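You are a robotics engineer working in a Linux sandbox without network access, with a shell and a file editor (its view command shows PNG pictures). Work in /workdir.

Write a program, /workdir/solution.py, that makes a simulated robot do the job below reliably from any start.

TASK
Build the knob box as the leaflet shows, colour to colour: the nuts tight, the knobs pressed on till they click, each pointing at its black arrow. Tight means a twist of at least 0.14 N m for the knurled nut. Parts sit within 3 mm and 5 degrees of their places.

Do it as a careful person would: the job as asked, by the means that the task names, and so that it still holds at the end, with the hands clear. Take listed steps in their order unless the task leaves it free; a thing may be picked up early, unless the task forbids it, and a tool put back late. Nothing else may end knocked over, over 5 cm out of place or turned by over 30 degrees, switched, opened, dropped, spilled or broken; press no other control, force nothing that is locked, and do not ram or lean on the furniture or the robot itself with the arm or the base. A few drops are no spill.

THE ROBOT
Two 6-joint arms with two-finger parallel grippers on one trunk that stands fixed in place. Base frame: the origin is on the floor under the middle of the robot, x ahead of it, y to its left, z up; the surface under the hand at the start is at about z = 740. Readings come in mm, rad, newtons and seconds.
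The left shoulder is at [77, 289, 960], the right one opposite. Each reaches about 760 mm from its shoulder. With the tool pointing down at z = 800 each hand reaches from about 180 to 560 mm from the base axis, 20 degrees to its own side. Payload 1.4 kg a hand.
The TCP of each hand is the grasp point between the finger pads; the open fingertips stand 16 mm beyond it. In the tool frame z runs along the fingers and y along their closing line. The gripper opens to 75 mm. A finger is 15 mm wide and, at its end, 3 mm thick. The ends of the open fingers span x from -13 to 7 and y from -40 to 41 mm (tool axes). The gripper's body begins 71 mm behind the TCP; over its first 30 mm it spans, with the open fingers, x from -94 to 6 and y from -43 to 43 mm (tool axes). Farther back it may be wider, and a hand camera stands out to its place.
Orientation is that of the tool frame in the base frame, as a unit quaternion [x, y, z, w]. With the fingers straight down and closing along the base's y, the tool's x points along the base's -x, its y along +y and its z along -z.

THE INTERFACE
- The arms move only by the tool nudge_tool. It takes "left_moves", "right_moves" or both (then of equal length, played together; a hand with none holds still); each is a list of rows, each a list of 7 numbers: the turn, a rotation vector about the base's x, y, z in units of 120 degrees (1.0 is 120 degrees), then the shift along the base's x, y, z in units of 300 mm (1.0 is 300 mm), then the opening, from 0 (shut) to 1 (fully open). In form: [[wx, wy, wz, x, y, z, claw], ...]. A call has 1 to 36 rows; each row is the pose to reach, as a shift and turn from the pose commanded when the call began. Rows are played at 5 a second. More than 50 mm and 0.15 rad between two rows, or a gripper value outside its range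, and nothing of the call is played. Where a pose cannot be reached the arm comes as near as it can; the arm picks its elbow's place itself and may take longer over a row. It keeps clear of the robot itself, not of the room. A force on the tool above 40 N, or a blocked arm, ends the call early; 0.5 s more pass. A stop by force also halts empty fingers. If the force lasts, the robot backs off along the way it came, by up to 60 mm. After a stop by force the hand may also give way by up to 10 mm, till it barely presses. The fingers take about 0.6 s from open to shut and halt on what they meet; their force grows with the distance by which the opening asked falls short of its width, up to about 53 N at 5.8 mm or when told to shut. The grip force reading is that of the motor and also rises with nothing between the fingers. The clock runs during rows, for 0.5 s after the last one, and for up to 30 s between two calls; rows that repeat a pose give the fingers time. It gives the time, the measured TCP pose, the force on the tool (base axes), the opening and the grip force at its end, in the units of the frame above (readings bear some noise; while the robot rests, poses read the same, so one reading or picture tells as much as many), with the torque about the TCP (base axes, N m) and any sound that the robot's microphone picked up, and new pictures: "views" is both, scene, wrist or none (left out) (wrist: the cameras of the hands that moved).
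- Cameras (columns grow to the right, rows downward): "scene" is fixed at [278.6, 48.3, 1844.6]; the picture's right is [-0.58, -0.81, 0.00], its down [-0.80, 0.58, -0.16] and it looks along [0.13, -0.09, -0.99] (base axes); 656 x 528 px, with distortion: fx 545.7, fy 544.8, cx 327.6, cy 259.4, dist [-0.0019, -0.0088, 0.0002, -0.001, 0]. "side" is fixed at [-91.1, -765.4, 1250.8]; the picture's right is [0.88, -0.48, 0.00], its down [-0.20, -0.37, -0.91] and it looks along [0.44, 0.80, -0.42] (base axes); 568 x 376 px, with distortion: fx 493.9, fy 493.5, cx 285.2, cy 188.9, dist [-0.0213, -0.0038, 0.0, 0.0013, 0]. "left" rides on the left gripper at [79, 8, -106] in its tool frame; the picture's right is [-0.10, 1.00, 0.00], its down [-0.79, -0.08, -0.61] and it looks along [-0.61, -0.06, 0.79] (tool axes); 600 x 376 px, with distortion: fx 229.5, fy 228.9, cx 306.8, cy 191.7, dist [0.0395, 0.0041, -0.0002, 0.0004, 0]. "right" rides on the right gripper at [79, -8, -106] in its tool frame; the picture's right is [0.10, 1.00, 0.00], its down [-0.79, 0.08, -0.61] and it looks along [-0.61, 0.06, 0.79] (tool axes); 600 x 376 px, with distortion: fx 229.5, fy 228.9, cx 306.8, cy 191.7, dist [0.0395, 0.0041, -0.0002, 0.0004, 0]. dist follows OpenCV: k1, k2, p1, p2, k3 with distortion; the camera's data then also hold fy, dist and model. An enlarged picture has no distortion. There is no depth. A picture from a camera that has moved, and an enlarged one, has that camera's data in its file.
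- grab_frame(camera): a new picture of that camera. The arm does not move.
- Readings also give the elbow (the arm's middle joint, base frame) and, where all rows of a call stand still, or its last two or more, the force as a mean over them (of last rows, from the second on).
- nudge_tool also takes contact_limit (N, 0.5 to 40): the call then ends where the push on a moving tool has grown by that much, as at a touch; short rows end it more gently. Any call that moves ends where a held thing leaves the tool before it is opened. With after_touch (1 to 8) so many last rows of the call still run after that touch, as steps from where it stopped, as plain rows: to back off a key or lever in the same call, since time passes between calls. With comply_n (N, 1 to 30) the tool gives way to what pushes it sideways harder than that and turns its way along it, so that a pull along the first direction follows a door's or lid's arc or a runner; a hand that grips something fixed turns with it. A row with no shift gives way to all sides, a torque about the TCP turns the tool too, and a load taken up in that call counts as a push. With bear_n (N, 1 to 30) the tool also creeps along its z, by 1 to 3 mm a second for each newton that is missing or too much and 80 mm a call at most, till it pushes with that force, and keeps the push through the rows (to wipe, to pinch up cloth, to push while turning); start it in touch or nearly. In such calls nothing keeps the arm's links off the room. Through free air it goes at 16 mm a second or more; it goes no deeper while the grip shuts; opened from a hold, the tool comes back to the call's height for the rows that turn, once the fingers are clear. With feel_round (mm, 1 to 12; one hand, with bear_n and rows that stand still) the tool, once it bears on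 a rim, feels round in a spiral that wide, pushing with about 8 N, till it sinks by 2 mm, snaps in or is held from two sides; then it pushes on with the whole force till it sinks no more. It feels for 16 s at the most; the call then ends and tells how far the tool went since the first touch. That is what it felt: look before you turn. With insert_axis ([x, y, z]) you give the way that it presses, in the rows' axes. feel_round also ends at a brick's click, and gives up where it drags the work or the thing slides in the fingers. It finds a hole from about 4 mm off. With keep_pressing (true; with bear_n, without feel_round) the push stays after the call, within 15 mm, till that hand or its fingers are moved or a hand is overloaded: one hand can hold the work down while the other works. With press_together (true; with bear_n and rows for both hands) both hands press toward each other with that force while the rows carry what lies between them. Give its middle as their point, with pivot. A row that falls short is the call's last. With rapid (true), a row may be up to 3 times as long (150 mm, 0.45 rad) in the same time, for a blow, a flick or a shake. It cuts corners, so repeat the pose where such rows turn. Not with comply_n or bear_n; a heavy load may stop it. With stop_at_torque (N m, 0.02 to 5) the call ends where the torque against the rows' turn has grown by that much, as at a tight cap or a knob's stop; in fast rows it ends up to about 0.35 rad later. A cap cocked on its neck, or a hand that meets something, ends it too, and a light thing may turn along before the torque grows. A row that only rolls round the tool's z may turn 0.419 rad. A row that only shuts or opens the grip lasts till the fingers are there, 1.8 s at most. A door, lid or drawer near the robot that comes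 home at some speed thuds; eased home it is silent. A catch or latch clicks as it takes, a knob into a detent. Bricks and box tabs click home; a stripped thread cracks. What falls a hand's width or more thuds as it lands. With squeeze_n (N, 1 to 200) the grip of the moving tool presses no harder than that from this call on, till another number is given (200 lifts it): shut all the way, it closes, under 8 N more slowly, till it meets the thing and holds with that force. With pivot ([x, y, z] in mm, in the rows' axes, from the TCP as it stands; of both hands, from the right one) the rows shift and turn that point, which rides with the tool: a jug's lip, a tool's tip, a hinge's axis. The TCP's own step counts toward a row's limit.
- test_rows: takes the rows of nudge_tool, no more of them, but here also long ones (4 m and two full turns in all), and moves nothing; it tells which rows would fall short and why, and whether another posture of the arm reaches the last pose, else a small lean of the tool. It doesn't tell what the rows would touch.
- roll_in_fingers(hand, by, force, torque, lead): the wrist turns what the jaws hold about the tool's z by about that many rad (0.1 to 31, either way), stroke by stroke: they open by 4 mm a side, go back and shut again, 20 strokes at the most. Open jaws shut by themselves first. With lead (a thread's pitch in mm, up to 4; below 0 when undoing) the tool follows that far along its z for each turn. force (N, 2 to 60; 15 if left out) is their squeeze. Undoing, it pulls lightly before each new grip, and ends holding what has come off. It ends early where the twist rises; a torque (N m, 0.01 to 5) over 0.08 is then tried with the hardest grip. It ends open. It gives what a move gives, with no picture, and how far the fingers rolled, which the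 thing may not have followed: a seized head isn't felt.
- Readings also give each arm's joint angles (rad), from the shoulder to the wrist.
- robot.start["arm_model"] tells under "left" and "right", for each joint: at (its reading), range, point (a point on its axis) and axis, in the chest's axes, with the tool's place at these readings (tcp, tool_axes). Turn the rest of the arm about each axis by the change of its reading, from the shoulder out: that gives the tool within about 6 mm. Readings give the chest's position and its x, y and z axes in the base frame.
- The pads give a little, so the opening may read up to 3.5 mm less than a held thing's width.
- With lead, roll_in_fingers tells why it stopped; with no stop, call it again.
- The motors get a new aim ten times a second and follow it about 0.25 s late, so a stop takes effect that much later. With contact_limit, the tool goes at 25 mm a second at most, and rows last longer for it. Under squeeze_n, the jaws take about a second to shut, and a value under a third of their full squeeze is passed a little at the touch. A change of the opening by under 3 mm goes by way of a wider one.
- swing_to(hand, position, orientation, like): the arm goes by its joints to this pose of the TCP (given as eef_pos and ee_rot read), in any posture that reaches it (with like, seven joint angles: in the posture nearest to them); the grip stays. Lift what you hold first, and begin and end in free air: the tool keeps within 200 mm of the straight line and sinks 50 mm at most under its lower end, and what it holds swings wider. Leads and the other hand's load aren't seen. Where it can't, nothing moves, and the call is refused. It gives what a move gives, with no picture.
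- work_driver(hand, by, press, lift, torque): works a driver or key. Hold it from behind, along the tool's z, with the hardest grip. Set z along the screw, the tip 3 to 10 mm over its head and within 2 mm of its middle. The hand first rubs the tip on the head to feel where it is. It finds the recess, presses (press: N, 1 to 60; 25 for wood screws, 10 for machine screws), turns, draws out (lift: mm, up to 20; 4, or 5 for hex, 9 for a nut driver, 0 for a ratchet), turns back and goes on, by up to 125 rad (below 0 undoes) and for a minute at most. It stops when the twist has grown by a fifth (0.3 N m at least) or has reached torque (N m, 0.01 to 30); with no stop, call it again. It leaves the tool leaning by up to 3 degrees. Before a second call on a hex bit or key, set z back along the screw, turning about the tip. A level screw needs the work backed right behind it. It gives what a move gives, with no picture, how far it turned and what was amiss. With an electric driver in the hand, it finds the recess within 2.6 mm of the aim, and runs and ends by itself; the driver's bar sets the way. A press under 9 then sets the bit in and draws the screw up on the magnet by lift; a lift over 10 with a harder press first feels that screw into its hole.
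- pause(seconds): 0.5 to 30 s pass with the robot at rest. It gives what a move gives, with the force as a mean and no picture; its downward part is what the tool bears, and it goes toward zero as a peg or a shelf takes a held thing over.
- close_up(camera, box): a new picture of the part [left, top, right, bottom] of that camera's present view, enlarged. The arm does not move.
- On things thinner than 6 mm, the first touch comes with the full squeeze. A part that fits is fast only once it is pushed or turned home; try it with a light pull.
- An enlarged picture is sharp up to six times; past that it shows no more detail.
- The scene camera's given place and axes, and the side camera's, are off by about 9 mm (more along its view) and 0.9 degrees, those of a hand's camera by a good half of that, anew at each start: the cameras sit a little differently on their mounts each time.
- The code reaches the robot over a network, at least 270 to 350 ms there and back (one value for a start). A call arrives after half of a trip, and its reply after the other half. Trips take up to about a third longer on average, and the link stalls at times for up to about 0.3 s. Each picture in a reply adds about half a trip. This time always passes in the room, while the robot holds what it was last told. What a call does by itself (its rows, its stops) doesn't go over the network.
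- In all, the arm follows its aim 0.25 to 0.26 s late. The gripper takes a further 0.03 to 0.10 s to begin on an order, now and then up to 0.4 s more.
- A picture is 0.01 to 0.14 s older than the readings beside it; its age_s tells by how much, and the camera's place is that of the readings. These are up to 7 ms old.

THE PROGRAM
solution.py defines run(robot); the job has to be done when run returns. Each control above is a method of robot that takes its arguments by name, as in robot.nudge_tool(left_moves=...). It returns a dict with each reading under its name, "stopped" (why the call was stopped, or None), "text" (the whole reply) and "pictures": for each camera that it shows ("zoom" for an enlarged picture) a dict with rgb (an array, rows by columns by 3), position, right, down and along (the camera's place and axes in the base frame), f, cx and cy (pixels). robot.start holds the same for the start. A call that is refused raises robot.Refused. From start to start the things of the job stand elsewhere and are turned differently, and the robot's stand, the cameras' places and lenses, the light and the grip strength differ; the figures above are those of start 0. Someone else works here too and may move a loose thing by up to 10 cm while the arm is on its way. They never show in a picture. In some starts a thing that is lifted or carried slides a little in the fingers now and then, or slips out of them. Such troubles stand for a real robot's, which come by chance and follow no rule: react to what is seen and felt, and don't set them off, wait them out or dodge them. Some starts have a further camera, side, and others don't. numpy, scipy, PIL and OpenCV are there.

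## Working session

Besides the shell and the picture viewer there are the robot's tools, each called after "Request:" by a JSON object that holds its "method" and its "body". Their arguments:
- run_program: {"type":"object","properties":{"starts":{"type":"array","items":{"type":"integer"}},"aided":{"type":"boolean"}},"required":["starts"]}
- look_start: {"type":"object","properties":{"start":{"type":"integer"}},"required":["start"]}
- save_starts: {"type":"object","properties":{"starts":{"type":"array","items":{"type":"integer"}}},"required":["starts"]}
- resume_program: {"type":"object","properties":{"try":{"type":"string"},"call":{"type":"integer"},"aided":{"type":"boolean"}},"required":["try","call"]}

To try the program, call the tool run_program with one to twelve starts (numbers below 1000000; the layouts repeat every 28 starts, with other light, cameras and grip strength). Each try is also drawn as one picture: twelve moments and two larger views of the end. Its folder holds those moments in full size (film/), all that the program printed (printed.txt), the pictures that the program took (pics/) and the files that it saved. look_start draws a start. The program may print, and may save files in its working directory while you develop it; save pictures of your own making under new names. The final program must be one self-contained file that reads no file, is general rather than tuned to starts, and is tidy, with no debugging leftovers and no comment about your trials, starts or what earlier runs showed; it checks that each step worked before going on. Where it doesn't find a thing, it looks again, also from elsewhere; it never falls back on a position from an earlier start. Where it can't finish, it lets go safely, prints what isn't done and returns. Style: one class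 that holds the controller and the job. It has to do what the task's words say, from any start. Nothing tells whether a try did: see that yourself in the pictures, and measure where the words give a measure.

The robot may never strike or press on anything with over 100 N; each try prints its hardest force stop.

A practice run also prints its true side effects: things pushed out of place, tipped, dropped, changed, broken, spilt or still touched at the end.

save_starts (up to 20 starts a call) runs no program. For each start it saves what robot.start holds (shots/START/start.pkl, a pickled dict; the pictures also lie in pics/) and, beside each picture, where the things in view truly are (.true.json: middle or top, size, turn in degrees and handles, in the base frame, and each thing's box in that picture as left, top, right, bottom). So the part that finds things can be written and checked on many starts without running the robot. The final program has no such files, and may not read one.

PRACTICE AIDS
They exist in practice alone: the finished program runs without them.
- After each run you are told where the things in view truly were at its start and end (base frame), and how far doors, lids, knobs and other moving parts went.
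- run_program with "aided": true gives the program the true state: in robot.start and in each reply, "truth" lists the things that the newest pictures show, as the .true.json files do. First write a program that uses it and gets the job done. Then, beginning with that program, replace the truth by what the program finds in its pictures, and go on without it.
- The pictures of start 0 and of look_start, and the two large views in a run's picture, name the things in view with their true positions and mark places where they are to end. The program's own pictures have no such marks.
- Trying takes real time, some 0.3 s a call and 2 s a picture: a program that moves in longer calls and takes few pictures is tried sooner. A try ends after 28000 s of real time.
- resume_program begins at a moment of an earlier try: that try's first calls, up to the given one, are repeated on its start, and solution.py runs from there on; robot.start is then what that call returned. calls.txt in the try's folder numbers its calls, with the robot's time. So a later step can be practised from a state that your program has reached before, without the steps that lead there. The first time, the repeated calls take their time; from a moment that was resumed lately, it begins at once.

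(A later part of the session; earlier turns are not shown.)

```bash
cd /workdir && cat src/c_fit.py src/d_find.py
```

```text
# ------------------------------------------------------------ shape fitting

def view_of(picture, camera):
    """A picture as the fitting needs it; camera is its pose."""
    logs = np.log(picture['rgb'].astype(np.float32) + 16)
    shade = logs.mean(axis=2, keepdims=True)
    return Record(rgb=picture['rgb'], camera=camera, f=picture['f'],
                  centre=np.array([picture['cx'], picture['cy']]),
                  size=np.array(logs.shape[1::-1]), hidden=None,
                  tones=1.6 * logs - 0.6 * shade, slopes={}, paints={})


def project(view, points):
    local = apply(inv(view.camera), points)
    depth = np.maximum(local[..., 2:], 1)
    return local[..., :2] / depth * view.f + view.centre


def rays(view, pixels):
    flat = (np.asarray(pixels, float) - view.centre) / view.f
    return unit(flat @ view.camera[:3, :2].T + view.camera[:3, 2])


def at_height(view, pixels, z):
    """The points of that height which the pixels show."""
    eye, way = view.camera[:3, 3], rays(view, pixels)
    return eye + way * (z - eye[2]) / np.minimum(way[..., 2:], -1e-3)


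def sample(image, pixels):
    grid = pixels.astype(np.float32).reshape(len(pixels), -1, 2)
    found = cv2.remap(image, grid, None, cv2.INTER_LINEAR)
    return found.reshape(pixels.shape[:-1] + image.shape[2:])


def first_hits(form, eye, points):
    """Per ray from eye (0) to a point (1), where it enters each solid."""
    way = points - eye
    way = np.where(np.abs(way) < 1e-9, 1e-9, way)
    enter, leave = -np.inf, np.inf
    for k in range(3):
        a = (form.low[:, k] + 0.12 - eye[k]) / way[:, k:k + 1]
        b = (form.high[:, k] - 0.12 - eye[k]) / way[:, k:k + 1]
        enter = np.maximum(enter, np.minimum(a, b))
        leave = np.minimum(leave, np.maximum(a, b))
    ray, solid = np.nonzero((enter < leave) & (form.radius > 0))
    way, start = way[ray, :2], eye[:2] - form.centres[solid]
    speed = (way ** 2).sum(axis=1)
    nearest = -(way * start).sum(axis=1) / speed
    miss = (start ** 2).sum(axis=1) - nearest ** 2 * speed
    outer, inner = (np.sqrt(np.maximum(radius[solid] ** 2 - miss, 0) / speed)
                    for radius in (form.radius - 0.12, form.bore * 1.025))
    first = np.maximum(enter[ray, solid], nearest - outer)
    enter[ray, solid] = np.where(np.abs(first - nearest) < inner,
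                                 nearest + inner, first)
    leave[ray, solid] = np.minimum(leave[ray, solid], nearest + outer)
    return np.where((enter < leave) & (leave > 0), enter, np.inf)


def in_sight(view, points, covers):
    """Which points lie in the picture, behind no finger and no cover."""
    pixels = project(view, points)
    seen = ((pixels > 3) & (pixels < view.size - 4)).all(axis=1)
    if view.hidden is not None:
        seen &= sample(view.hidden, pixels) == 0
    for form, frame in covers:
        back = inv(frame)
        hits = first_hits(form, apply(back, view.camera[:3, 3]),
                          apply(back, points[seen]))
        seen[seen] = hits.min(axis=1) >= 1
    return seen


def edges_from(form, eye):
    """The form's edges and the flanks of its drums as seen from eye."""
    edges = [form.edges]
    for solid, centre in zip(form.solids, form.centres):
        if solid.flank:
            x, y = eye[:2] - centre
            spread = np.arccos(min(solid.radius / np.hypot(x, y), 1))
            for angle in np.arctan2(y, x) + (-spread, spread):
                foot = centre + solid.radius * rot(Z * angle)[:2, 0]
                edges.append(lines([(*foot, solid.low[2]),
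                                    (*foot, solid.high[2] - 1)], [solid.flank]))
    return np.vstack(edges)


def slopes_of(view, blur):
    """The structure tensor of the picture, in units of a clear edge."""
    if blur not in view.slopes:
        tones = cv2.GaussianBlur(view.tones, (0, 0), blur)
        dx = cv2.Sobel(tones, -1, 1, 0, scale=1 / 8)
        dy = cv2.Sobel(tones, -1, 0, 1, scale=1 / 8)
        total = np.ones((1, 3))
        tensor = cv2.merge([cv2.transform(a * b, total)
                            for a, b in ((dx, dx), (dx, dy), (dy, dy))])
        grain = np.median(tensor[::5, ::5, 0] + tensor[::5, ::5, 2])
        view.slopes[blur] = tensor / np.float32(
            6 * grain + 0.003 / (1 + blur ** 2))
    return view.slopes[blur]


def edge_candidates(view, pixels, normals, reach):
    """Offsets and strengths of the picture's edges along each normal."""
    step = max(reach / 12, 0.75)
    offsets = np.arange(-reach - step, reach + 1.5 * step, step)
    tensor = sample(slopes_of(view, step),
                    pixels[:, None] + offsets[:, None] * normals[:, None])
    nx, ny = normals[:, :1], normals[:, 1:]
    across = (tensor[..., 0] * nx * nx + 2 * tensor[..., 1] * nx * ny
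              + tensor[..., 2] * ny * ny)
    along = tensor[..., 0] + tensor[..., 2] - across
    level = np.sqrt(np.maximum(across - 2 * along, 0))
    before, here, after = level[:, :-2], level[:, 1:-1], level[:, 2:]
    peak = (here > before) & (here >= after)
    fine = 0.5 * (after - before) / np.maximum(2 * here - before - after, 1e-6)
    strength = here ** 2 / (1 + here ** 2) * (here > 0.5) * peak
    strength *= np.sqrt(here / (here.max(axis=1, keepdims=True) + 1e-6))
    return offsets[1:-1] + step * fine * peak, strength


def match_edges(view, form, frame, reach, covers):
    """The visible edge points: their Jacobian and their candidates."""
    eye = view.camera[:3, 3]
    edges = edges_from(form, apply(inv(frame), eye))
    points = apply(frame, edges[:, :3])
    seen = in_sight(view, points, [(form, frame), *covers])
    if seen.sum() < 12:
        return None
    points = points[seen]
    planes = np.cross(points - eye, edges[seen, 3:] @ frame[:3, :3].T)
    normals = planes @ view.camera[:3, :2]
    length = norm(normals, axis=1, keepdims=True) + 1e-9
    depth = (points - eye) @ view.camera[:3, 2:3]
    pull = planes / length * view.f / depth
    offsets, strength = edge_candidates(view, project(view, points),
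                                        normals / length, reach)
    return Record(jacobian=np.c_[pull, np.cross(points - frame[:3, 3], pull)],
                  offsets=offsets, strength=strength, seen=seen)


def fit(views, form, guess, reaches=(16, 8, 8, 4, 3), covers=(),
        slack=(20, 0.5)):
    """Fits a form's pose to the edges in the views.

    slack tells how far from the guess the pose may lie (mm, rad). The score
    is the share of the visible edges that the pictures bear out.
    """
    frame = guess
    prior = np.diag(np.repeat(slack, 6 // len(slack)) ** -2.0)
    result = Record(pose=guess, score=0.0, count=0, weight=prior)
    for reach in reaches:
        matches = [match_edges(v, form, frame, reach, covers) for v in views]
        matches = [m for m in matches if m]
        if not matches:
            return Record(pose=guess, score=0.0, count=0, weight=prior)
        jacobian = np.vstack([m.jacobian for m in matches])
        offsets = np.vstack([m.offsets for m in matches])
        strength = np.vstack([m.strength for m in matches])
        step, home = np.zeros(6), gap(guess, frame)
        for sigma in reach * np.array([0.6, 0.5, 0.4, 0.33, 0.3, 0.3]):
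            miss = offsets - (jacobian @ step)[:, None]
            votes = strength * np.exp(-0.5 * (miss / sigma) ** 2)
            shares = votes / (votes.sum(axis=1, keepdims=True) + 0.15)
            shares /= (2 * sigma) ** 2
            weight = jacobian.T * shares.sum(axis=1) @ jacobian + prior
            step = np.linalg.solve(
                weight, jacobian.T @ (shares * offsets).sum(axis=1)
                + prior @ home)
        frame = moved(frame, step)
        close = np.sqrt(strength) * np.exp(-0.5 * (miss / 1.3) ** 2)
        result = Record(pose=frame, score=close.max(axis=1).mean(),
                        count=len(miss), weight=weight)
    return result


# ------------------------------------------------------------ shape finding

# Per paint: its hue, how far the hue may stray (degrees), least saturation.
PAINTS = {'red': (0, 15, 0.35), 'yellow': (48, 15, 0.4),
          'green': (135, 40, 0.25), 'blue': (220, 20, 0.35),
          'brown': (21, 11, 0.35), 'brass': (44, 15, 0.5)}
# The merit of a fit that needs no second opinion.
SURE = 1.6


def paint_map(view, paint):
    """How much each pixel looks like that paint, from 0 to 1."""
    if not view.paints:
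        rgb = cv2.GaussianBlur(view.rgb.astype(np.float32) + 3, (0, 0), 1)
        some = rgb[::6, ::6].reshape(-1, 3)
        vivid = 1 - some.min(axis=1) / some.max(axis=1)
        cast = np.median(unit(some[vivid <= np.quantile(vivid, 0.4)]), axis=0)
        view.paints[None] = cv2.split(cv2.cvtColor(rgb / cast,
                                                   cv2.COLOR_RGB2HSV))
    if paint not in view.paints:
        hue, saturation, _ = view.paints[None]
        middle, stray, least = PAINTS[paint]
        off = np.abs(hue - middle)
        off = np.minimum(off, 360 - off)
        view.paints[paint] = (np.clip((stray - off) / 6 + 0.5, 0, 1)
                              * np.clip((saturation - least) * 6 + 0.5, 0, 1))
        if paint == 'brass':
            red, green, blue = cv2.split(view.rgb.astype(np.float32))
            view.paints[paint][(red > 240) & (green > 232)
                               & (blue < green - 10)] = 1
    return view.paints[paint]


def coarse_maps(view, scale, names):
    """Shrunken maps: the edges by their doubled angle, then the paints."""
    key = (scale, *names)
    if key not in view.slopes:
        xx, xy, yy = cv2.split(slopes_of(view, max(0.75, scale / 3)))
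        maps = [(xx - yy) / (xx + yy + 2), 2 * xy / (xx + yy + 2)]
        maps += [paint_map(view, name) for name in names]
        width, height = view.size // scale
        view.slopes[key] = [
            cv2.resize(m[:height * scale, :width * scale], (width, height),
                       interpolation=cv2.INTER_AREA) for m in maps]
    return view.slopes[key]


def slide(view, form, frame, search, covers=()):
    """How well the form matches when slid across the picture by search mm.

    Gives the map of the match and, for each of its cells, the pixel at
    which the form's middle then lies; None if the form is out of sight.
    """
    eye, back = view.camera[:3, 3], inv(frame)
    middle = apply(frame, form.middle)
    per_mm = view.f / max((middle - eye) @ view.camera[:3, 2], 90)
    scale = max(1, round(per_mm * (0.7 if form.reach < 50 else 1.3)))
    edges = edges_from(form, apply(back, eye))
    points = apply(frame, edges[:, :3])
    shown = first_hits(form, apply(back, eye), edges[:, :3]).min(axis=1) >= 1
    spots = (project(view, points) + 0.5) / scale
    room, span = view.size // scale, int(search * per_mm / scale)
    shown &= ((spots > -span) & (spots < room + span)).all(axis=1)
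    if shown.sum() < 12:
        return None
    ways = unit(project(view, apply(frame, edges[:, :3] + edges[:, 3:] / 10))
                - project(view, points))[shown]
    low = spots[shown].min(axis=0).astype(int) - 4
    width, height = spots[shown].max(axis=0).astype(int) + 5 - low
    cells = (spots[shown] - low).astype(int)
    kernels = []
    for value in (ways[:, 1] ** 2 - ways[:, 0] ** 2,
                  -2 * ways[:, 0] * ways[:, 1]):
        kernel = np.zeros((height, width), np.float32)
        np.add.at(kernel, (cells[:, 1], cells[:, 0]), value / len(cells))
        kernels.append(cv2.GaussianBlur(kernel, (0, 0), 0.7))
    grid = np.mgrid[:height, :width][::-1].reshape(2, -1).T
    far = eye + 3000 * rays(view, (grid + low + 0.5) * scale - 0.5)
    hits = first_hits(form, apply(back, eye), apply(back, far))
    paints = np.where(np.isfinite(hits.min(axis=1)),
                      np.array(form.paints, str)[hits.argmin(axis=1)], '')
    free = np.ones(len(grid), bool)
    for cover, place in covers:
        free &= first_hits(cover, apply(inv(place), eye), apply(
            inv(place), far)).min(axis=1) >= hits.min(axis=1)
    names = sorted({p for p in form.paints if p})
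    free = free.reshape(height, width)
    masks = [(paints == name).reshape(height, width) & free for name in names]
    area = sum(mask.sum() for mask in masks) + 1
    for mask in masks:
        halo = (cv2.dilate(mask.astype(np.uint8), np.ones((7, 7))) > mask) & free
        kernel = mask - halo * mask.sum() / (halo.sum() + 1)
        kernels.append((0.6 * kernel / area).astype(np.float32))
    start = np.maximum(low - span, np.minimum(low, [-width // 2, -height // 2]))
    end = np.minimum(low + span, np.maximum(low, room - [width // 2, height // 2]))
    cut = np.float32([[1, 0, -start[0]], [0, 1, -start[1]]])
    size = tuple(int(n) for n in end - start + [width, height])
    match = sum(cv2.matchTemplate(cv2.warpAffine(m, cut, size), k, cv2.TM_CCORR)
                for m, k in zip(coarse_maps(view, scale, names), kernels))
    steps = np.dstack(np.mgrid[:match.shape[0], :match.shape[1]][::-1])
    return match, project(view, middle) + (steps + start - low) * scale


def slid_to(view, form, frame, pixel):
    """The pose shifted across the view so that its middle shows there."""
    eye, middle = view.camera[:3, 3], apply(frame, form.middle)
    goal = eye + rays(view, pixel) * norm(middle - eye)
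    return shift(*(goal - middle)) @ frame


def find(view, form, guesses, search, covers=(), slack=(12, 0.2), tries=3):
    """The best fit of a form near one of the guessed poses."""
    starts = []
    for guess in guesses:
        slid = slide(view, form, guess, search, covers)
        if slid:
            best = np.unravel_index(slid[0].argmax(), slid[0].shape)
            starts.append((slid[0][best],
                           slid_to(view, form, guess, slid[1][best])))
    best = Record(pose=guesses[0], score=0.0, match=0.0, count=0)
    for _, start in sorted(starts, key=lambda s: -s[0])[:tries]:
        per_mm = view.f / norm(apply(start, form.middle) - view.camera[:3, 3])
        for widest in (3.2 * per_mm, 1.5 * per_mm):
            reaches = [r for r in (24, 16, 12, 9, 6, 6) if r <= widest]
            found = fit([view], form, start, reaches + [4, 4, 3], covers, slack)
            slid = slide(view, form, found.pose, 0, covers)
            found.match = float(slid[0].max()) if slid else 0.0
            strayed = norm(gap(found.pose, start)[3:]) > 0.6
            if not strayed and merit(found) > merit(best):
                best = found
    return best


def merit(found):
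    return found.score + found.match


def is_good(found):
    return found.score > 0.5 and merit(found) > 1.15


def pointer_angle(view, frame):
    """By how much a knob's pose has to turn to agree with its pointer."""
    angles = np.arange(0, 360, 3) * DEG
    spokes = rot(np.outer(angles, Z))[:, None, :, 1] * np.c_[3:10.1:0.5]
    tones = sample(view.tones, project(view, apply(frame, spokes + 18 * Z)))
    sides = np.minimum(*(norm(tones - np.roll(tones, step, axis=0), axis=2)
                         for step in (-10, 10)))
    return angles[sum(np.roll(sides.mean(axis=1), step)
                      for step in range(-2, 3)).argmax()]


def colour_of(view, form, frame):
    """The colour that a form's coloured solids show the most of."""
    eye = apply(inv(frame), view.camera[:3, 3])
    points = np.vstack([form.skin * (k, k, 1) for k in (0.9, 0.7, 0.5)])
    hits = first_hits(form, eye, points)
    painted = np.isin(form.paints, COLOURS)[hits.argmin(axis=1)]
    pixels = project(view, apply(frame, points))
    return max(COLOURS, key=lambda c: sample(paint_map(view, c), pixels) @ painted)


def find_part(view, part, guesses, search, covers):
    found = find(view, part.form, guesses, search, covers)
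    if part.kind == 'knob' and found.score > 0.3:
        turned = found.pose @ turn(Z * pointer_angle(view, found.pose))
        found = max(found, find(view, part.form, [turned], 1, covers), key=merit)
    if (part.kind in ('pot', 'knob')
            and colour_of(view, part.form, found.pose) != part.colour):
        found.score = 0.0
    return found


def lying_at(part, point, upright):
    """Poses of a small part with its middle at a point: either the upright
    ones, or all others."""
    tilts = {'pot': (22, 45, 100), 'nut': (25, 45, 65, 90),
             'knob': (25, 50, 90, 180)}[part.kind]
    tilts = [(0, 0)] if upright else product(range(0, 360, 30), tilts)
    spins = range(0, 360, 360 if part.kind != 'pot' else 15 if upright else 30)
    return [pose(rot(Z * heading * DEG) @ rot(X * tilt * DEG)
                 @ rot(Z * spin * DEG), point) @ shift(*-part.form.middle)
            for (heading, tilt), spin in product(tilts, spins)]


# The plan is a picture of the work area from straight above.
PLAN = np.dstack(np.meshgrid(np.arange(170, 820, 1.5), np.arange(-660, 660, 1.5),
                             TABLE + 15, indexing='ij'))


def plan_of(views):
    rgb = np.zeros(PLAN.shape, np.uint8)
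    for view in views:
        pixels = project(view, PLAN)
        inside = ((pixels >= 0) & (pixels <= view.size - 1)).all(axis=2)
        rgb[inside] = sample(view.rgb, pixels)[inside]
    return Record(rgb=rgb, paints={})


def disc_mean(image, radius):
    size = 2 * round(radius / 1.5) + 1
    disc = cv2.getStructuringElement(cv2.MORPH_ELLIPSE, (size, size))
    return cv2.filter2D(np.float32(image), -1, disc / disc.sum())


def peaks(image, least, apart, count):
    """The cells of the plan's highest peaks, so many mm apart."""
    image, cells = image.copy(), []
    while len(cells) < count and image.max() > least:
        cells.append(np.unravel_index(image.argmax(), image.shape))
        image[norm(PLAN - PLAN[cells[-1]], axis=2) < apart] = 0
    return cells


def patches(plan, colour):
    """Where the plan shows a colour, but for wide areas of it."""
    paint = paint_map(plan, colour)
    wide = disc_mean(disc_mean(paint, 36) > 0.55, 36) > 0.01
    return paint * ~wide


def colour_rows(plan):
    """Poses at which the plan shows the four colours in their order."""
    maps = {c: np.log(np.clip(disc_mean(patches(plan, c), 20), 0.002, 0.1))
            for c in COLOURS}
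    best, yaws = np.zeros((2, *PLAN.shape[:2]))
    for yaw in np.arange(0, 360, 3) * DEG:
        way = np.array([np.cos(yaw), np.sin(yaw)]) / 1.5
        match = np.exp(sum(
            np.roll(maps[c], np.round(-x * way).astype(int), (0, 1))
            for c, (x, _) in SEATS.items()) / 4)
        yaws[match > best], best = yaw, np.maximum(best, match)
    return [pose(rot(Z * yaws[cell]), PLAN[cell])
            for cell in peaks(best, 0.008, 45, 8)]


def spots(plan):
    """Points where something small stands out, the most colourful first."""
    logs = np.log(plan.rgb + 16.0) - np.log(cv2.medianBlur(plan.rgb, 41) + 16.0)
    tint = norm(logs - logs.mean(axis=2, keepdims=True), axis=2)
    odd = np.clip(norm(logs, axis=2) / 0.4, 0, 1) + np.clip(tint / 0.15, 0, 2)
    lone = disc_mean(odd, 10) + disc_mean(odd, 17) - 2 * disc_mean(odd, 45)
    return [PLAN[cell] for cell in peaks(lone, 0.8, 22, 120)]
```

```bash
cd /workdir && cat src/e_kin.py src/f_motion.py src/g_see.py
```

```text
# --------------------------------------------------------------- kinematics

JOINTS = [0, 1, 3, 4, 5, 6]
# Per joint: how far it trails its command, and the play behind its encoder.
FRICTION = np.array([3.5, 12, 8, 7, 7, 6]) / 1000
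PLAY = np.array([3, 0, 0, 0, 1.5, 1.5]) / 1000
STIFFNESS = np.array([80, 80, 80, 10, 10, 10]) * 1000


def chain_of(model, chest):
    """An arm's measures. Its links lie in one plane, as complex numbers."""
    at, limits, points, axes = (np.array(model[key], float)[JOINTS]
                                for key in ('at', 'range', 'point', 'axis'))
    tool = pose(np.array(model['tool_axes']).T, model['tcp'])
    outward, ahead = np.cross(axes[1], Z), tool[:3, 2]
    wrist = points[4] + axes[4] * (axes[4] @ (points[5] - points[4]))
    plane = outward + 1j * Z
    pitch = ahead @ plane / abs(ahead @ plane)
    hinge = unit(np.cross(axes[1], ahead)) @ tool[:3, :3]
    return Record(
        at=at, limits=limits, foot=points[0] + chest, pitch=pitch,
        links=np.diff(np.vstack([points[:4], wrist]) @ plane),
        wrist=apply(inv(tool), wrist),
        angles=np.array([np.arctan2(outward[1], outward[0]),
                         np.arcsin(ahead @ axes[1]),
                         np.arctan2(hinge[1], hinge[0])]),
        signs=np.sign([axes[0, 2], np.cross(axes[4], ahead) @ axes[1],
                       -axes[5] @ ahead]))


def forward(chain, joints):
    """The tool's pose for joint angles; both may be stacked."""
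    change = np.asarray(joints) - chain.at
    angles = chain.angles + chain.signs * change[..., [0, 4, 5]]
    heading, side, roll = np.split(angles, 3, axis=-1)
    turns = np.exp(-1j * np.cumsum(change[..., 1:4], axis=-1))
    wrist = (chain.links[0] + turns @ chain.links[1:])[..., None]
    pitch = chain.pitch * turns[..., 2:]
    outward = np.cos(heading) * X + np.sin(heading) * Y
    normal = np.cos(heading) * Y - np.sin(heading) * X
    ahead = (np.cos(side) * (pitch.real * outward + pitch.imag * Z)
             + np.sin(side) * normal)
    hinge = pitch.imag * outward - pitch.real * Z
    first = np.cos(roll) * hinge - np.sin(roll) * np.cross(ahead, hinge)
    tool = np.zeros(change.shape[:-1] + (4, 4))
    tool[..., :3, :3] = np.stack([first, np.cross(ahead, first), ahead], -1)
    tool[..., :3, 3] = (chain.foot + wrist.real * outward + wrist.imag * Z
                        - tool[..., :3, :3] @ chain.wrist)
    tool[..., 3, 3] = 1
    return tool


def inverse(chain, tool):
    """Joint angles for tool poses, and how far these are from a limit."""
    ahead = tool[..., :3, 2]
    wrist = tool[..., :3, :3] @ chain.wrist + tool[..., :3, 3] - chain.foot
    outward = unit(wrist * (1, 1, 0))
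    normal, plane = np.cross(Z, outward), outward + 1j * Z
    pitch = -np.angle((ahead * plane).sum(-1) / chain.pitch)
    shoulder, upper, fore, last = chain.links
    span = (wrist * plane).sum(-1) - shoulder - last * np.exp(-1j * pitch)
    cosine = ((abs(span) ** 2 - abs(upper) ** 2 - abs(fore) ** 2)
              / (2 * abs(upper * fore)))
    bend = np.arccos(np.clip(cosine, -1, 1))
    elbow = bend + np.angle(fore / upper)
    lift = -np.angle(span / (upper + fore * np.exp(-1j * elbow)))
    hinge = np.cross(normal, ahead)
    angles = np.stack([np.arctan2(outward[..., 1], outward[..., 0]),
                       np.arcsin(np.clip((ahead * normal).sum(-1), -1, 1)),
                       np.arctan2((hinge * tool[..., :3, 1]).sum(-1),
                                  (hinge * tool[..., :3, 0]).sum(-1))], -1)
    joints = np.empty(wrist.shape[:-1] + (6,))
    joints[..., [0, 4, 5]] = (angles - chain.angles) * chain.signs
    joints[..., 1:4] = np.stack([lift, elbow, pitch - lift - elbow], -1)
    joints = wrap(joints + chain.at)
    margin = np.minimum(joints - chain.limits[:, 0],
                        chain.limits[:, 1] - joints).min(-1)
    return joints, np.minimum(margin, (bend - 0.2) / 1.5)


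def jacobian_of(chain, joints, point):
    """How a point on the tool shifts, and the tool turns, with each joint."""
    tools = forward(chain, joints + np.vstack([np.eye(6) * 1e-5, np.zeros(6)]))
    moves = tools[:6] @ inv(tools[6])
    return np.c_[moves[:, :3, :3] @ point + moves[:, :3, 3] - point,
                 rotvec(moves[:, :3, :3])].T * 1e5


# ------------------------------------------------------ controller and job

CRUISE = TABLE + 72


class KnobBoxBuilder:
    """Controls both arms and builds the box.

    A step that doesn't work raises RuntimeError with what was seen or felt.
    """

    def __init__(self, robot):
        self.robot = robot
        self.random = np.random.default_rng(0)
        self.scene = self.eye_of('scene')
        self.arms = [self.arm_of('left', 1), self.arm_of('right', -1)]
        self.board = self.part_of('board', board_form())
        self.case = self.part_of('case', case_form())
        self.panel = self.part_of('panel', panel_form())
        self.pots = [self.part_of('pot', pot_form(c), c) for c in COLOURS]
        self.nuts = [self.part_of('nut', nut_form(), c) for c in COLOURS]
        self.knobs = [self.part_of('knob', knob_form(c), c) for c in COLOURS]
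        self.parts = [self.case, *self.pots, self.panel, *self.nuts,
                      *self.knobs]
        self.grasps = {kind: grasp_list(kind) for kind in LEVELS}
        self.sightings, self.marks = [], []
        self.heard = ''
        self.note(robot.start)

    def eye_of(self, name, tool=np.eye(4)):
        picture = self.robot.start['pictures'][name]
        axes = np.array([picture[key] for key in ('right', 'down', 'along')])
        mount = inv(tool) @ pose(rot(rotvec(axes.T)), picture['position'])
        return Record(name=name, tool=tool, mount=mount, given=mount,
                      f=picture['f'], width=None,
                      centre=np.array([picture['cx'], picture['cy']]),
                      size=np.array(picture['rgb'].shape[1::-1]))

    def arm_of(self, name, side):
        start = self.robot.start
        arm = self.eye_of(name, self.reading(start, name))
        arm.nominal = chain_of(start['arm_model'][name],
                               np.array(start['chest position']))
        arm.chain = Record(**vars(arm.nominal))
        arm.aim = inverse(arm.nominal, arm.tool)[0]
        arm.side, arm.opening, arm.load, arm.hold = side, OPEN, None, None
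        arm.strain = 0
        return arm

    @staticmethod
    def part_of(kind, form, colour=''):
        return Record(kind=kind, colour=colour, form=form, pose=None,
                      seat=np.array([*SEATS.get(colour, (0, 0)), LEVELS.get(kind, 0)]),
                      built=False, name=f'{colour} {kind}'.strip())

    @staticmethod
    def reading(reply, name):
        return pose(Rotation.from_quat(reply[f'{name}_ee_rot']).as_matrix(),
                    reply[f'{name}_eef_pos'])

    def other(self, arm):
        return self.arms[arm.side > 0]

    # ------------------------------------------------------------- motion

    def note(self, reply):
        """Takes over the readings of a reply."""
        for arm in self.arms:
            arm.read = inverse(arm.nominal, self.reading(reply, arm.name))[0]
            arm.joints = arm.read - PLAY * np.tanh((arm.aim - arm.read) / 0.004)
            arm.tool = forward(arm.chain, arm.joints)
            arm.width = reply[f'{arm.name}_width']
            arm.force = np.array(reply.get(f'{arm.name}_mean force',
                                           reply[f'{arm.name}_ft_force']))
            arm.torque = np.array(reply[f'{arm.name}_ft_torque'])
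        self.heard += reply['text']

    def swing(self, arm, joints):
        """Commands a posture outright, so that the command is known."""
        goal = forward(arm.nominal, joints)
        arm.aim, arm.strain = joints, 0
        try:
            self.note(self.robot.swing_to(
                hand=arm.name, position=goal[:3, 3].tolist(),
                orientation=Rotation.from_matrix(
                    goal[:3, :3]).as_quat().tolist()))
        except self.robot.Refused:
            arm.aim = arm.read

    def send(self, arm, aims, **options):
        """Commands one posture after the other. Tells whether the stop on
        torque, if one is asked for, ended it."""
        rows = [arm.aim]
        for aim in aims:
            step = gap(*forward(arm.nominal, [aim, rows[-1]]))
            count = int(rows_for(step) / 1.1) + 1
            rows.extend(np.linspace(rows[-1], aim, count + 1)[1:])
        for first in range(0, len(rows) - 1, 36):
            batch = rows[first:first + 37]
            origin, *tools = forward(arm.nominal, batch)
            steps = np.array([gap(tool, origin) for tool in tools])
            moves = np.c_[steps[:, 3:] / (120 * DEG), steps[:, :3] / 300,
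                          np.full(len(steps), arm.opening / OPEN)]
            reply = self.robot.nudge_tool(
                **{f'{arm.name}_moves': moves.tolist()}, **options)
            arm.aim = batch[-1]
            self.note(reply)
            if reply['stopped']:
                self.swing(arm, arm.read)
                if 'torque grew' in reply['stopped']:
                    return True
                raise RuntimeError(reply['stopped'])
        return False

    def follow(self, arm, path, push=0.0, **options):
        """Moves the tool along poses, leading each joint by its friction
        and by what it takes to push down with so many newtons."""
        postures, margins = inverse(arm.chain, np.array(path))
        if margins.min() < -0.03:
            raise RuntimeError(f'the way is out of the {arm.name} reach')
        slack = FRICTION + PLAY
        lead, aims = np.clip(arm.aim - arm.joints - arm.strain,
                             -2 * slack, 2 * slack), []
        for last, joints, tool in zip([arm.joints, *postures], postures, path):
            share = 1 - np.exp(-((joints - last) / 0.001) ** 2)
            lead += share * (np.sign(joints - last) * slack - lead)
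            arm.strain = push and -push / STIFFNESS * jacobian_of(
                arm.chain, joints, tool[:3, 3])[2]
            aims.append(joints + lead + arm.strain)
        return self.send(arm, aims, **options)

    def nudge(self, arm, *steps):
        """Moves the command by small steps, each counted from where it is."""
        aim = forward(arm.chain, arm.aim)
        path = np.array([moved(aim, np.r_[step, 0, 0, 0][:6]) for step in steps])
        self.send(arm, inverse(arm.chain, path)[0])

    def grip(self, arm, opening, squeeze=30):
        arm.opening = opening
        self.send(arm, [arm.aim], squeeze_n=squeeze)

    def raised(self, arm, tool):
        """The tool's pose, lifted till hand and load clear all parts."""
        skin = hand_skin(OPEN)
        if arm.load:
            skin = np.vstack([skin, apply(arm.hold, arm.load.form.skin)])
        return lifted(tool, max(CRUISE - apply(tool, skin)[:, 2].min(), 0))

    def travel(self, arm, goal, opening=None):
        """Takes the tool over the top of everything to the goal."""
        start, end = self.raised(arm, arm.tool), self.raised(arm, goal)
        path = []
        if not is_near(start, arm.tool, 6, 1):
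            path = straight(arm.tool, start)
            if opening not in (None, arm.opening):
                self.follow(arm, path)
                path = []
        a, b = inverse(arm.chain, np.array([start, end]))[0]
        marks = forward(arm.chain, np.linspace(a, b, 7))
        length = 6 * max(map(rows_for, map(gap, marks[1:], marks)))
        path += [self.raised(arm, forward(arm.chain, a + share * (b - a)))
                 for share in eased(length)]
        if not is_near(end, goal, 0.1, 1):
            path += straight(end, goal)
        arm.opening = opening or arm.opening
        self.follow(arm, path)
        if np.abs(arm.aim - arm.read).max() > 0.045:
            self.swing(arm, arm.aim)

    def park(self, arm, outward=0):
        rest = pose(DOWN, (210 + abs(outward) / 5, (330 + outward) * arm.side,
                           TABLE + 220))
        if not is_near(arm.tool, rest, 40, 12):
            self.travel(arm, rest)

    def lower(self, arm, goal, entry=0.0, beyond=0.0):
        """Steps down to the goal, steering sideways by the readings.

        The steps are short from a little over the height `entry` on. The
        tool goes up to `beyond` mm past the goal, and stops once it is held
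        up. Gives the tool's height over the goal.
        """
        level, held = arm.tool[2, 3], False
        while not held and arm.tool[2, 3] - level < 18:
            miss, before = gap(goal, arm.tool), arm.tool[2, 3]
            if miss[2] > beyond - 1.5:
                break
            step = np.clip(miss * (0.7, 0.7, 0, 0.4, 0.4, 0.6), -4, 4)
            step[2] = -np.clip((-miss[2] - entry) / 3.5, 3, 8)
            level += step[2]
            self.nudge(arm, step)
            held = arm.force[2] > (3.5 if before - arm.tool[2, 3] < 1 else 7)
        return arm.tool[2, 3] - goal[2, 3]

    def wiggle(self, arm, goal, radius):
        """Rubs the load in circles round its place, with a light push."""
        centre = lifted(goal, arm.tool[2, 3] - goal[2, 3])
        radii = radius * np.r_[np.linspace(0.4, 1, 24), np.linspace(1, 0, 9)]
        self.follow(arm, [shift(*rot(Z * row * np.pi / 6)[0] * r) @ centre
                          for row, r in enumerate(radii)], push=4)
        self.relax(arm)

    def relax(self, arm):
        """Takes the push off the tool."""
        arm.strain = 0
        self.send(arm, np.linspace(arm.aim, arm.read, 3)[1:])

    # ------------------------------------------------------------- seeing

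    def zoom(self, eye, box):
        """An enlarged view of a box, given in shares of the whole picture."""
        box = np.round(box * np.tile(eye.size, 2)).astype(int)
        reply = self.robot.close_up(camera=eye.name, box=box.tolist())
        self.heard += reply['text']
        view = view_of(reply['pictures']['zoom'], eye.tool @ eye.mount)
        if eye is not self.scene:
            view.hidden = np.zeros(view.size[::-1], np.uint8)
            for side in (-1, 1):
                corners = apply(eye.tool, finger_outline(eye.width, side))
                hull = cv2.convexHull(project(view, corners).astype(np.int32))
                cv2.fillConvexPoly(view.hidden, hull, 255)
                cv2.polylines(view.hidden, [hull], True, 255, 9)
        return view

    def shoot(self, eye, points, margin):
        """An enlarged view of the points and of so many mm round them."""
        wide = Record(camera=eye.tool @ eye.mount, f=eye.f, centre=eye.centre)
        pad = margin * (wide.camera[:3, 0] + wide.camera[:3, 1])
        low = np.clip(project(wide, points - pad).min(axis=0) / eye.size, 0, 1)
        high = np.clip(project(wide, points + pad).max(axis=0) / eye.size, 0, 1)
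        half = np.clip((high - low).max(), 1 / 6, 1) / 2
        middle = np.clip((low + high) / 2, half, 1 - half)
        return self.zoom(eye, np.r_[middle - half, middle + half])

    def covers(self, part, point=None):
        """The other parts that may hide some of this one."""
        point = part.pose[:3, 3] if point is None else point
        return [(p.form, p.pose) for p in self.parts
                if p is not part and p.pose is not None
                and norm(p.pose[:3, 3] - point)
                < p.form.reach + part.form.reach + 40]

    def scattered(self, part, distance, angle, count):
        """The part's pose, and random poses round it."""
        steps = self.random.normal(size=(count, 6))
        steps *= np.repeat([distance, angle * DEG], 3)
        return [part.pose] + [moved(part.pose, step) for step in steps]

    # -------------------------------------------------------- calibration

    def add_sighting(self, eye, mark, found):
        """Keeps a fit for the calibration; mark None means the fingers."""
        spread = inv(found.weight) + np.diag([0.02] * 3 + [1e-6] * 3)
        joints = None
        if eye is not self.scene:
            joints = eye.joints
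            if mark is not None:
                sway = jacobian_of(eye.chain, joints, found.pose[:3, 3])
                spread += 0.002 ** 2 * sway @ sway.T
        self.sightings.append(Record(
            eye=eye, joints=joints, mark=mark,
            seen=inv(eye.tool @ eye.mount) @ found.pose,
            weight=inv(np.linalg.cholesky(spread))))

    def adjust(self):
        """Finds the joints' offsets and the cameras' places that explain
        all sightings. The marks are level things of known height."""
        eyes = [*self.arms, self.scene]
        spreads = np.array(
            [[2.3 * DEG] * 6] * 2 + [[3.5] * 3 + [0.35 * DEG] * 3] * 2
            + [[10] * 3 + [0.7 * DEG] * 3]
            + [[50, 50, 0.3, 0.002, 0.002, 0.2]] * len(self.marks))

        def misses(values):
            steps = values.reshape(-1, 6) * spreads
            for arm, step in zip(self.arms, steps):
                arm.chain.at = arm.nominal.at - step
                arm.tool = forward(arm.chain, arm.joints)
            for eye, step in zip(eyes, steps[2:]):
                eye.mount = moved(eye.given, step)
            for mark, step in zip(self.marks, steps[5:]):
                mark.pose = moved(mark.given, step)
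            result = [values]
            for s in self.sightings:
                tool = (s.eye.tool if s.joints is None
                        else forward(s.eye.chain, s.joints))
                miss = s.weight @ gap(tool @ s.eye.mount @ s.seen,
                                      s.mark.pose if s.mark else tool)
                s.miss = norm(miss)
                result.append(miss / (1 + (s.miss / 5) ** 2) ** 0.25)
            return np.concatenate(result)

        misses(least_squares(misses, np.zeros(spreads.size), method='lm',
                             ftol=1e-3).x)

    def vantages(self, arm, point, distances):
        """Postures, in free air, in which the hand's camera sees a point."""
        count = 1500
        lean, side, roll, distance = self.random.uniform(
            (-15 * DEG, -30 * DEG, -100 * DEG, distances[0]),
            (55 * DEG, 30 * DEG, 100 * DEG, distances[1]), (count, 4)).T
        way = point - arm.chain.foot
        tools = np.tile(np.eye(4), (count, 1, 1))
        tools[:, :3, :3] = (
            rot(Z * np.arctan2(way[1], way[0])) @ DOWN @ rot(np.outer(-lean, Y))
            @ rot(np.outer(side, X)) @ rot(np.outer(roll, Z)))
        sight = tools[:, :3, :3] @ rot(-Y * 15 * DEG) @ Z
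        tools[:, :3, 3] = (point - distance[:, None] * sight
                           - tools[:, :3, :3] @ arm.mount[:3, 3])
        postures, margins = inverse(arm.chain, tools)
        return postures[(margins > 0.2) & (sight[:, 2] < -0.6)
                        & self.has_room(arm, tools, CRUISE + 20)]

    def has_room(self, arm, tools, lowest):
        """Whether the hand stays over a height and within the work area."""
        corners = hand_corners(40)
        x, y, z = np.moveaxis(tools[..., :3, :3] @ corners.T
                              + tools[..., :3, 3:], -2, 0)
        middle = self.board.pose[:3, 3]
        return ((z.min(axis=-1) > lowest)
                & ((x > 140) & (x < middle[0] + 190) & (y * arm.side > -260)
                   & (np.abs(y - middle[1]) < 530)).all(axis=-1))

    def sight_fingers(self, arm):
        form = fingers_form(arm.width)
        view = self.shoot(arm, apply(arm.tool, form.edges[:, :3]), 4)
        view.hidden = None
        guesses = [pose(position=depth * view.camera[:3, 2]) @ arm.tool
                   for depth in (0, -5, 5, -10, 10)]
        found = find(view, form, guesses, 12, slack=(5, 0.004))
        if found.score > 0.7:
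            self.add_sighting(arm, None, found)
        return found.score > 0.7

    def calibrate(self, part, count):
        """Shows a level part to each hand's camera in several postures."""
        mark = Record(given=part.pose, pose=part.pose)
        self.marks.append(mark)
        for arm in self.arms:
            self.park(self.other(arm))
            postures = self.vantages(arm, part.pose[:3, 3], (240, 330))
            for _ in range(count):
                own = [s for s in self.sightings if s.eye is arm]
                used = [s.joints for s in own if s.mark is mark]
                apart = norm(postures[:, None] - (used or [postures.mean(0)]),
                             axis=2).min(axis=1)
                choice = apart.argmax() if used else apart.argmin()
                self.travel(arm, forward(arm.chain, postures[choice]), 40)
                postures = postures[norm(postures - postures[choice],
                                         axis=1) > 0.2]
                if sum(s.mark is None for s in own) < 2:
                    self.sight_fingers(arm)
                doubt = 1 / (1 + 0.4 * sum(s.mark is not None for s in own))
                view = self.shoot(arm, apply(part.pose, part.form.skin),
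                                  45 * doubt)
                found = find(view, part.form, self.scattered(
                    part, 12 * doubt, 3 * doubt, int(60 * doubt)), 60 * doubt,
                    self.covers(part), (25, 0.12))
                if is_good(found):
                    self.add_sighting(arm, mark, found)
                    self.adjust()
                    part.pose = mark.pose
```

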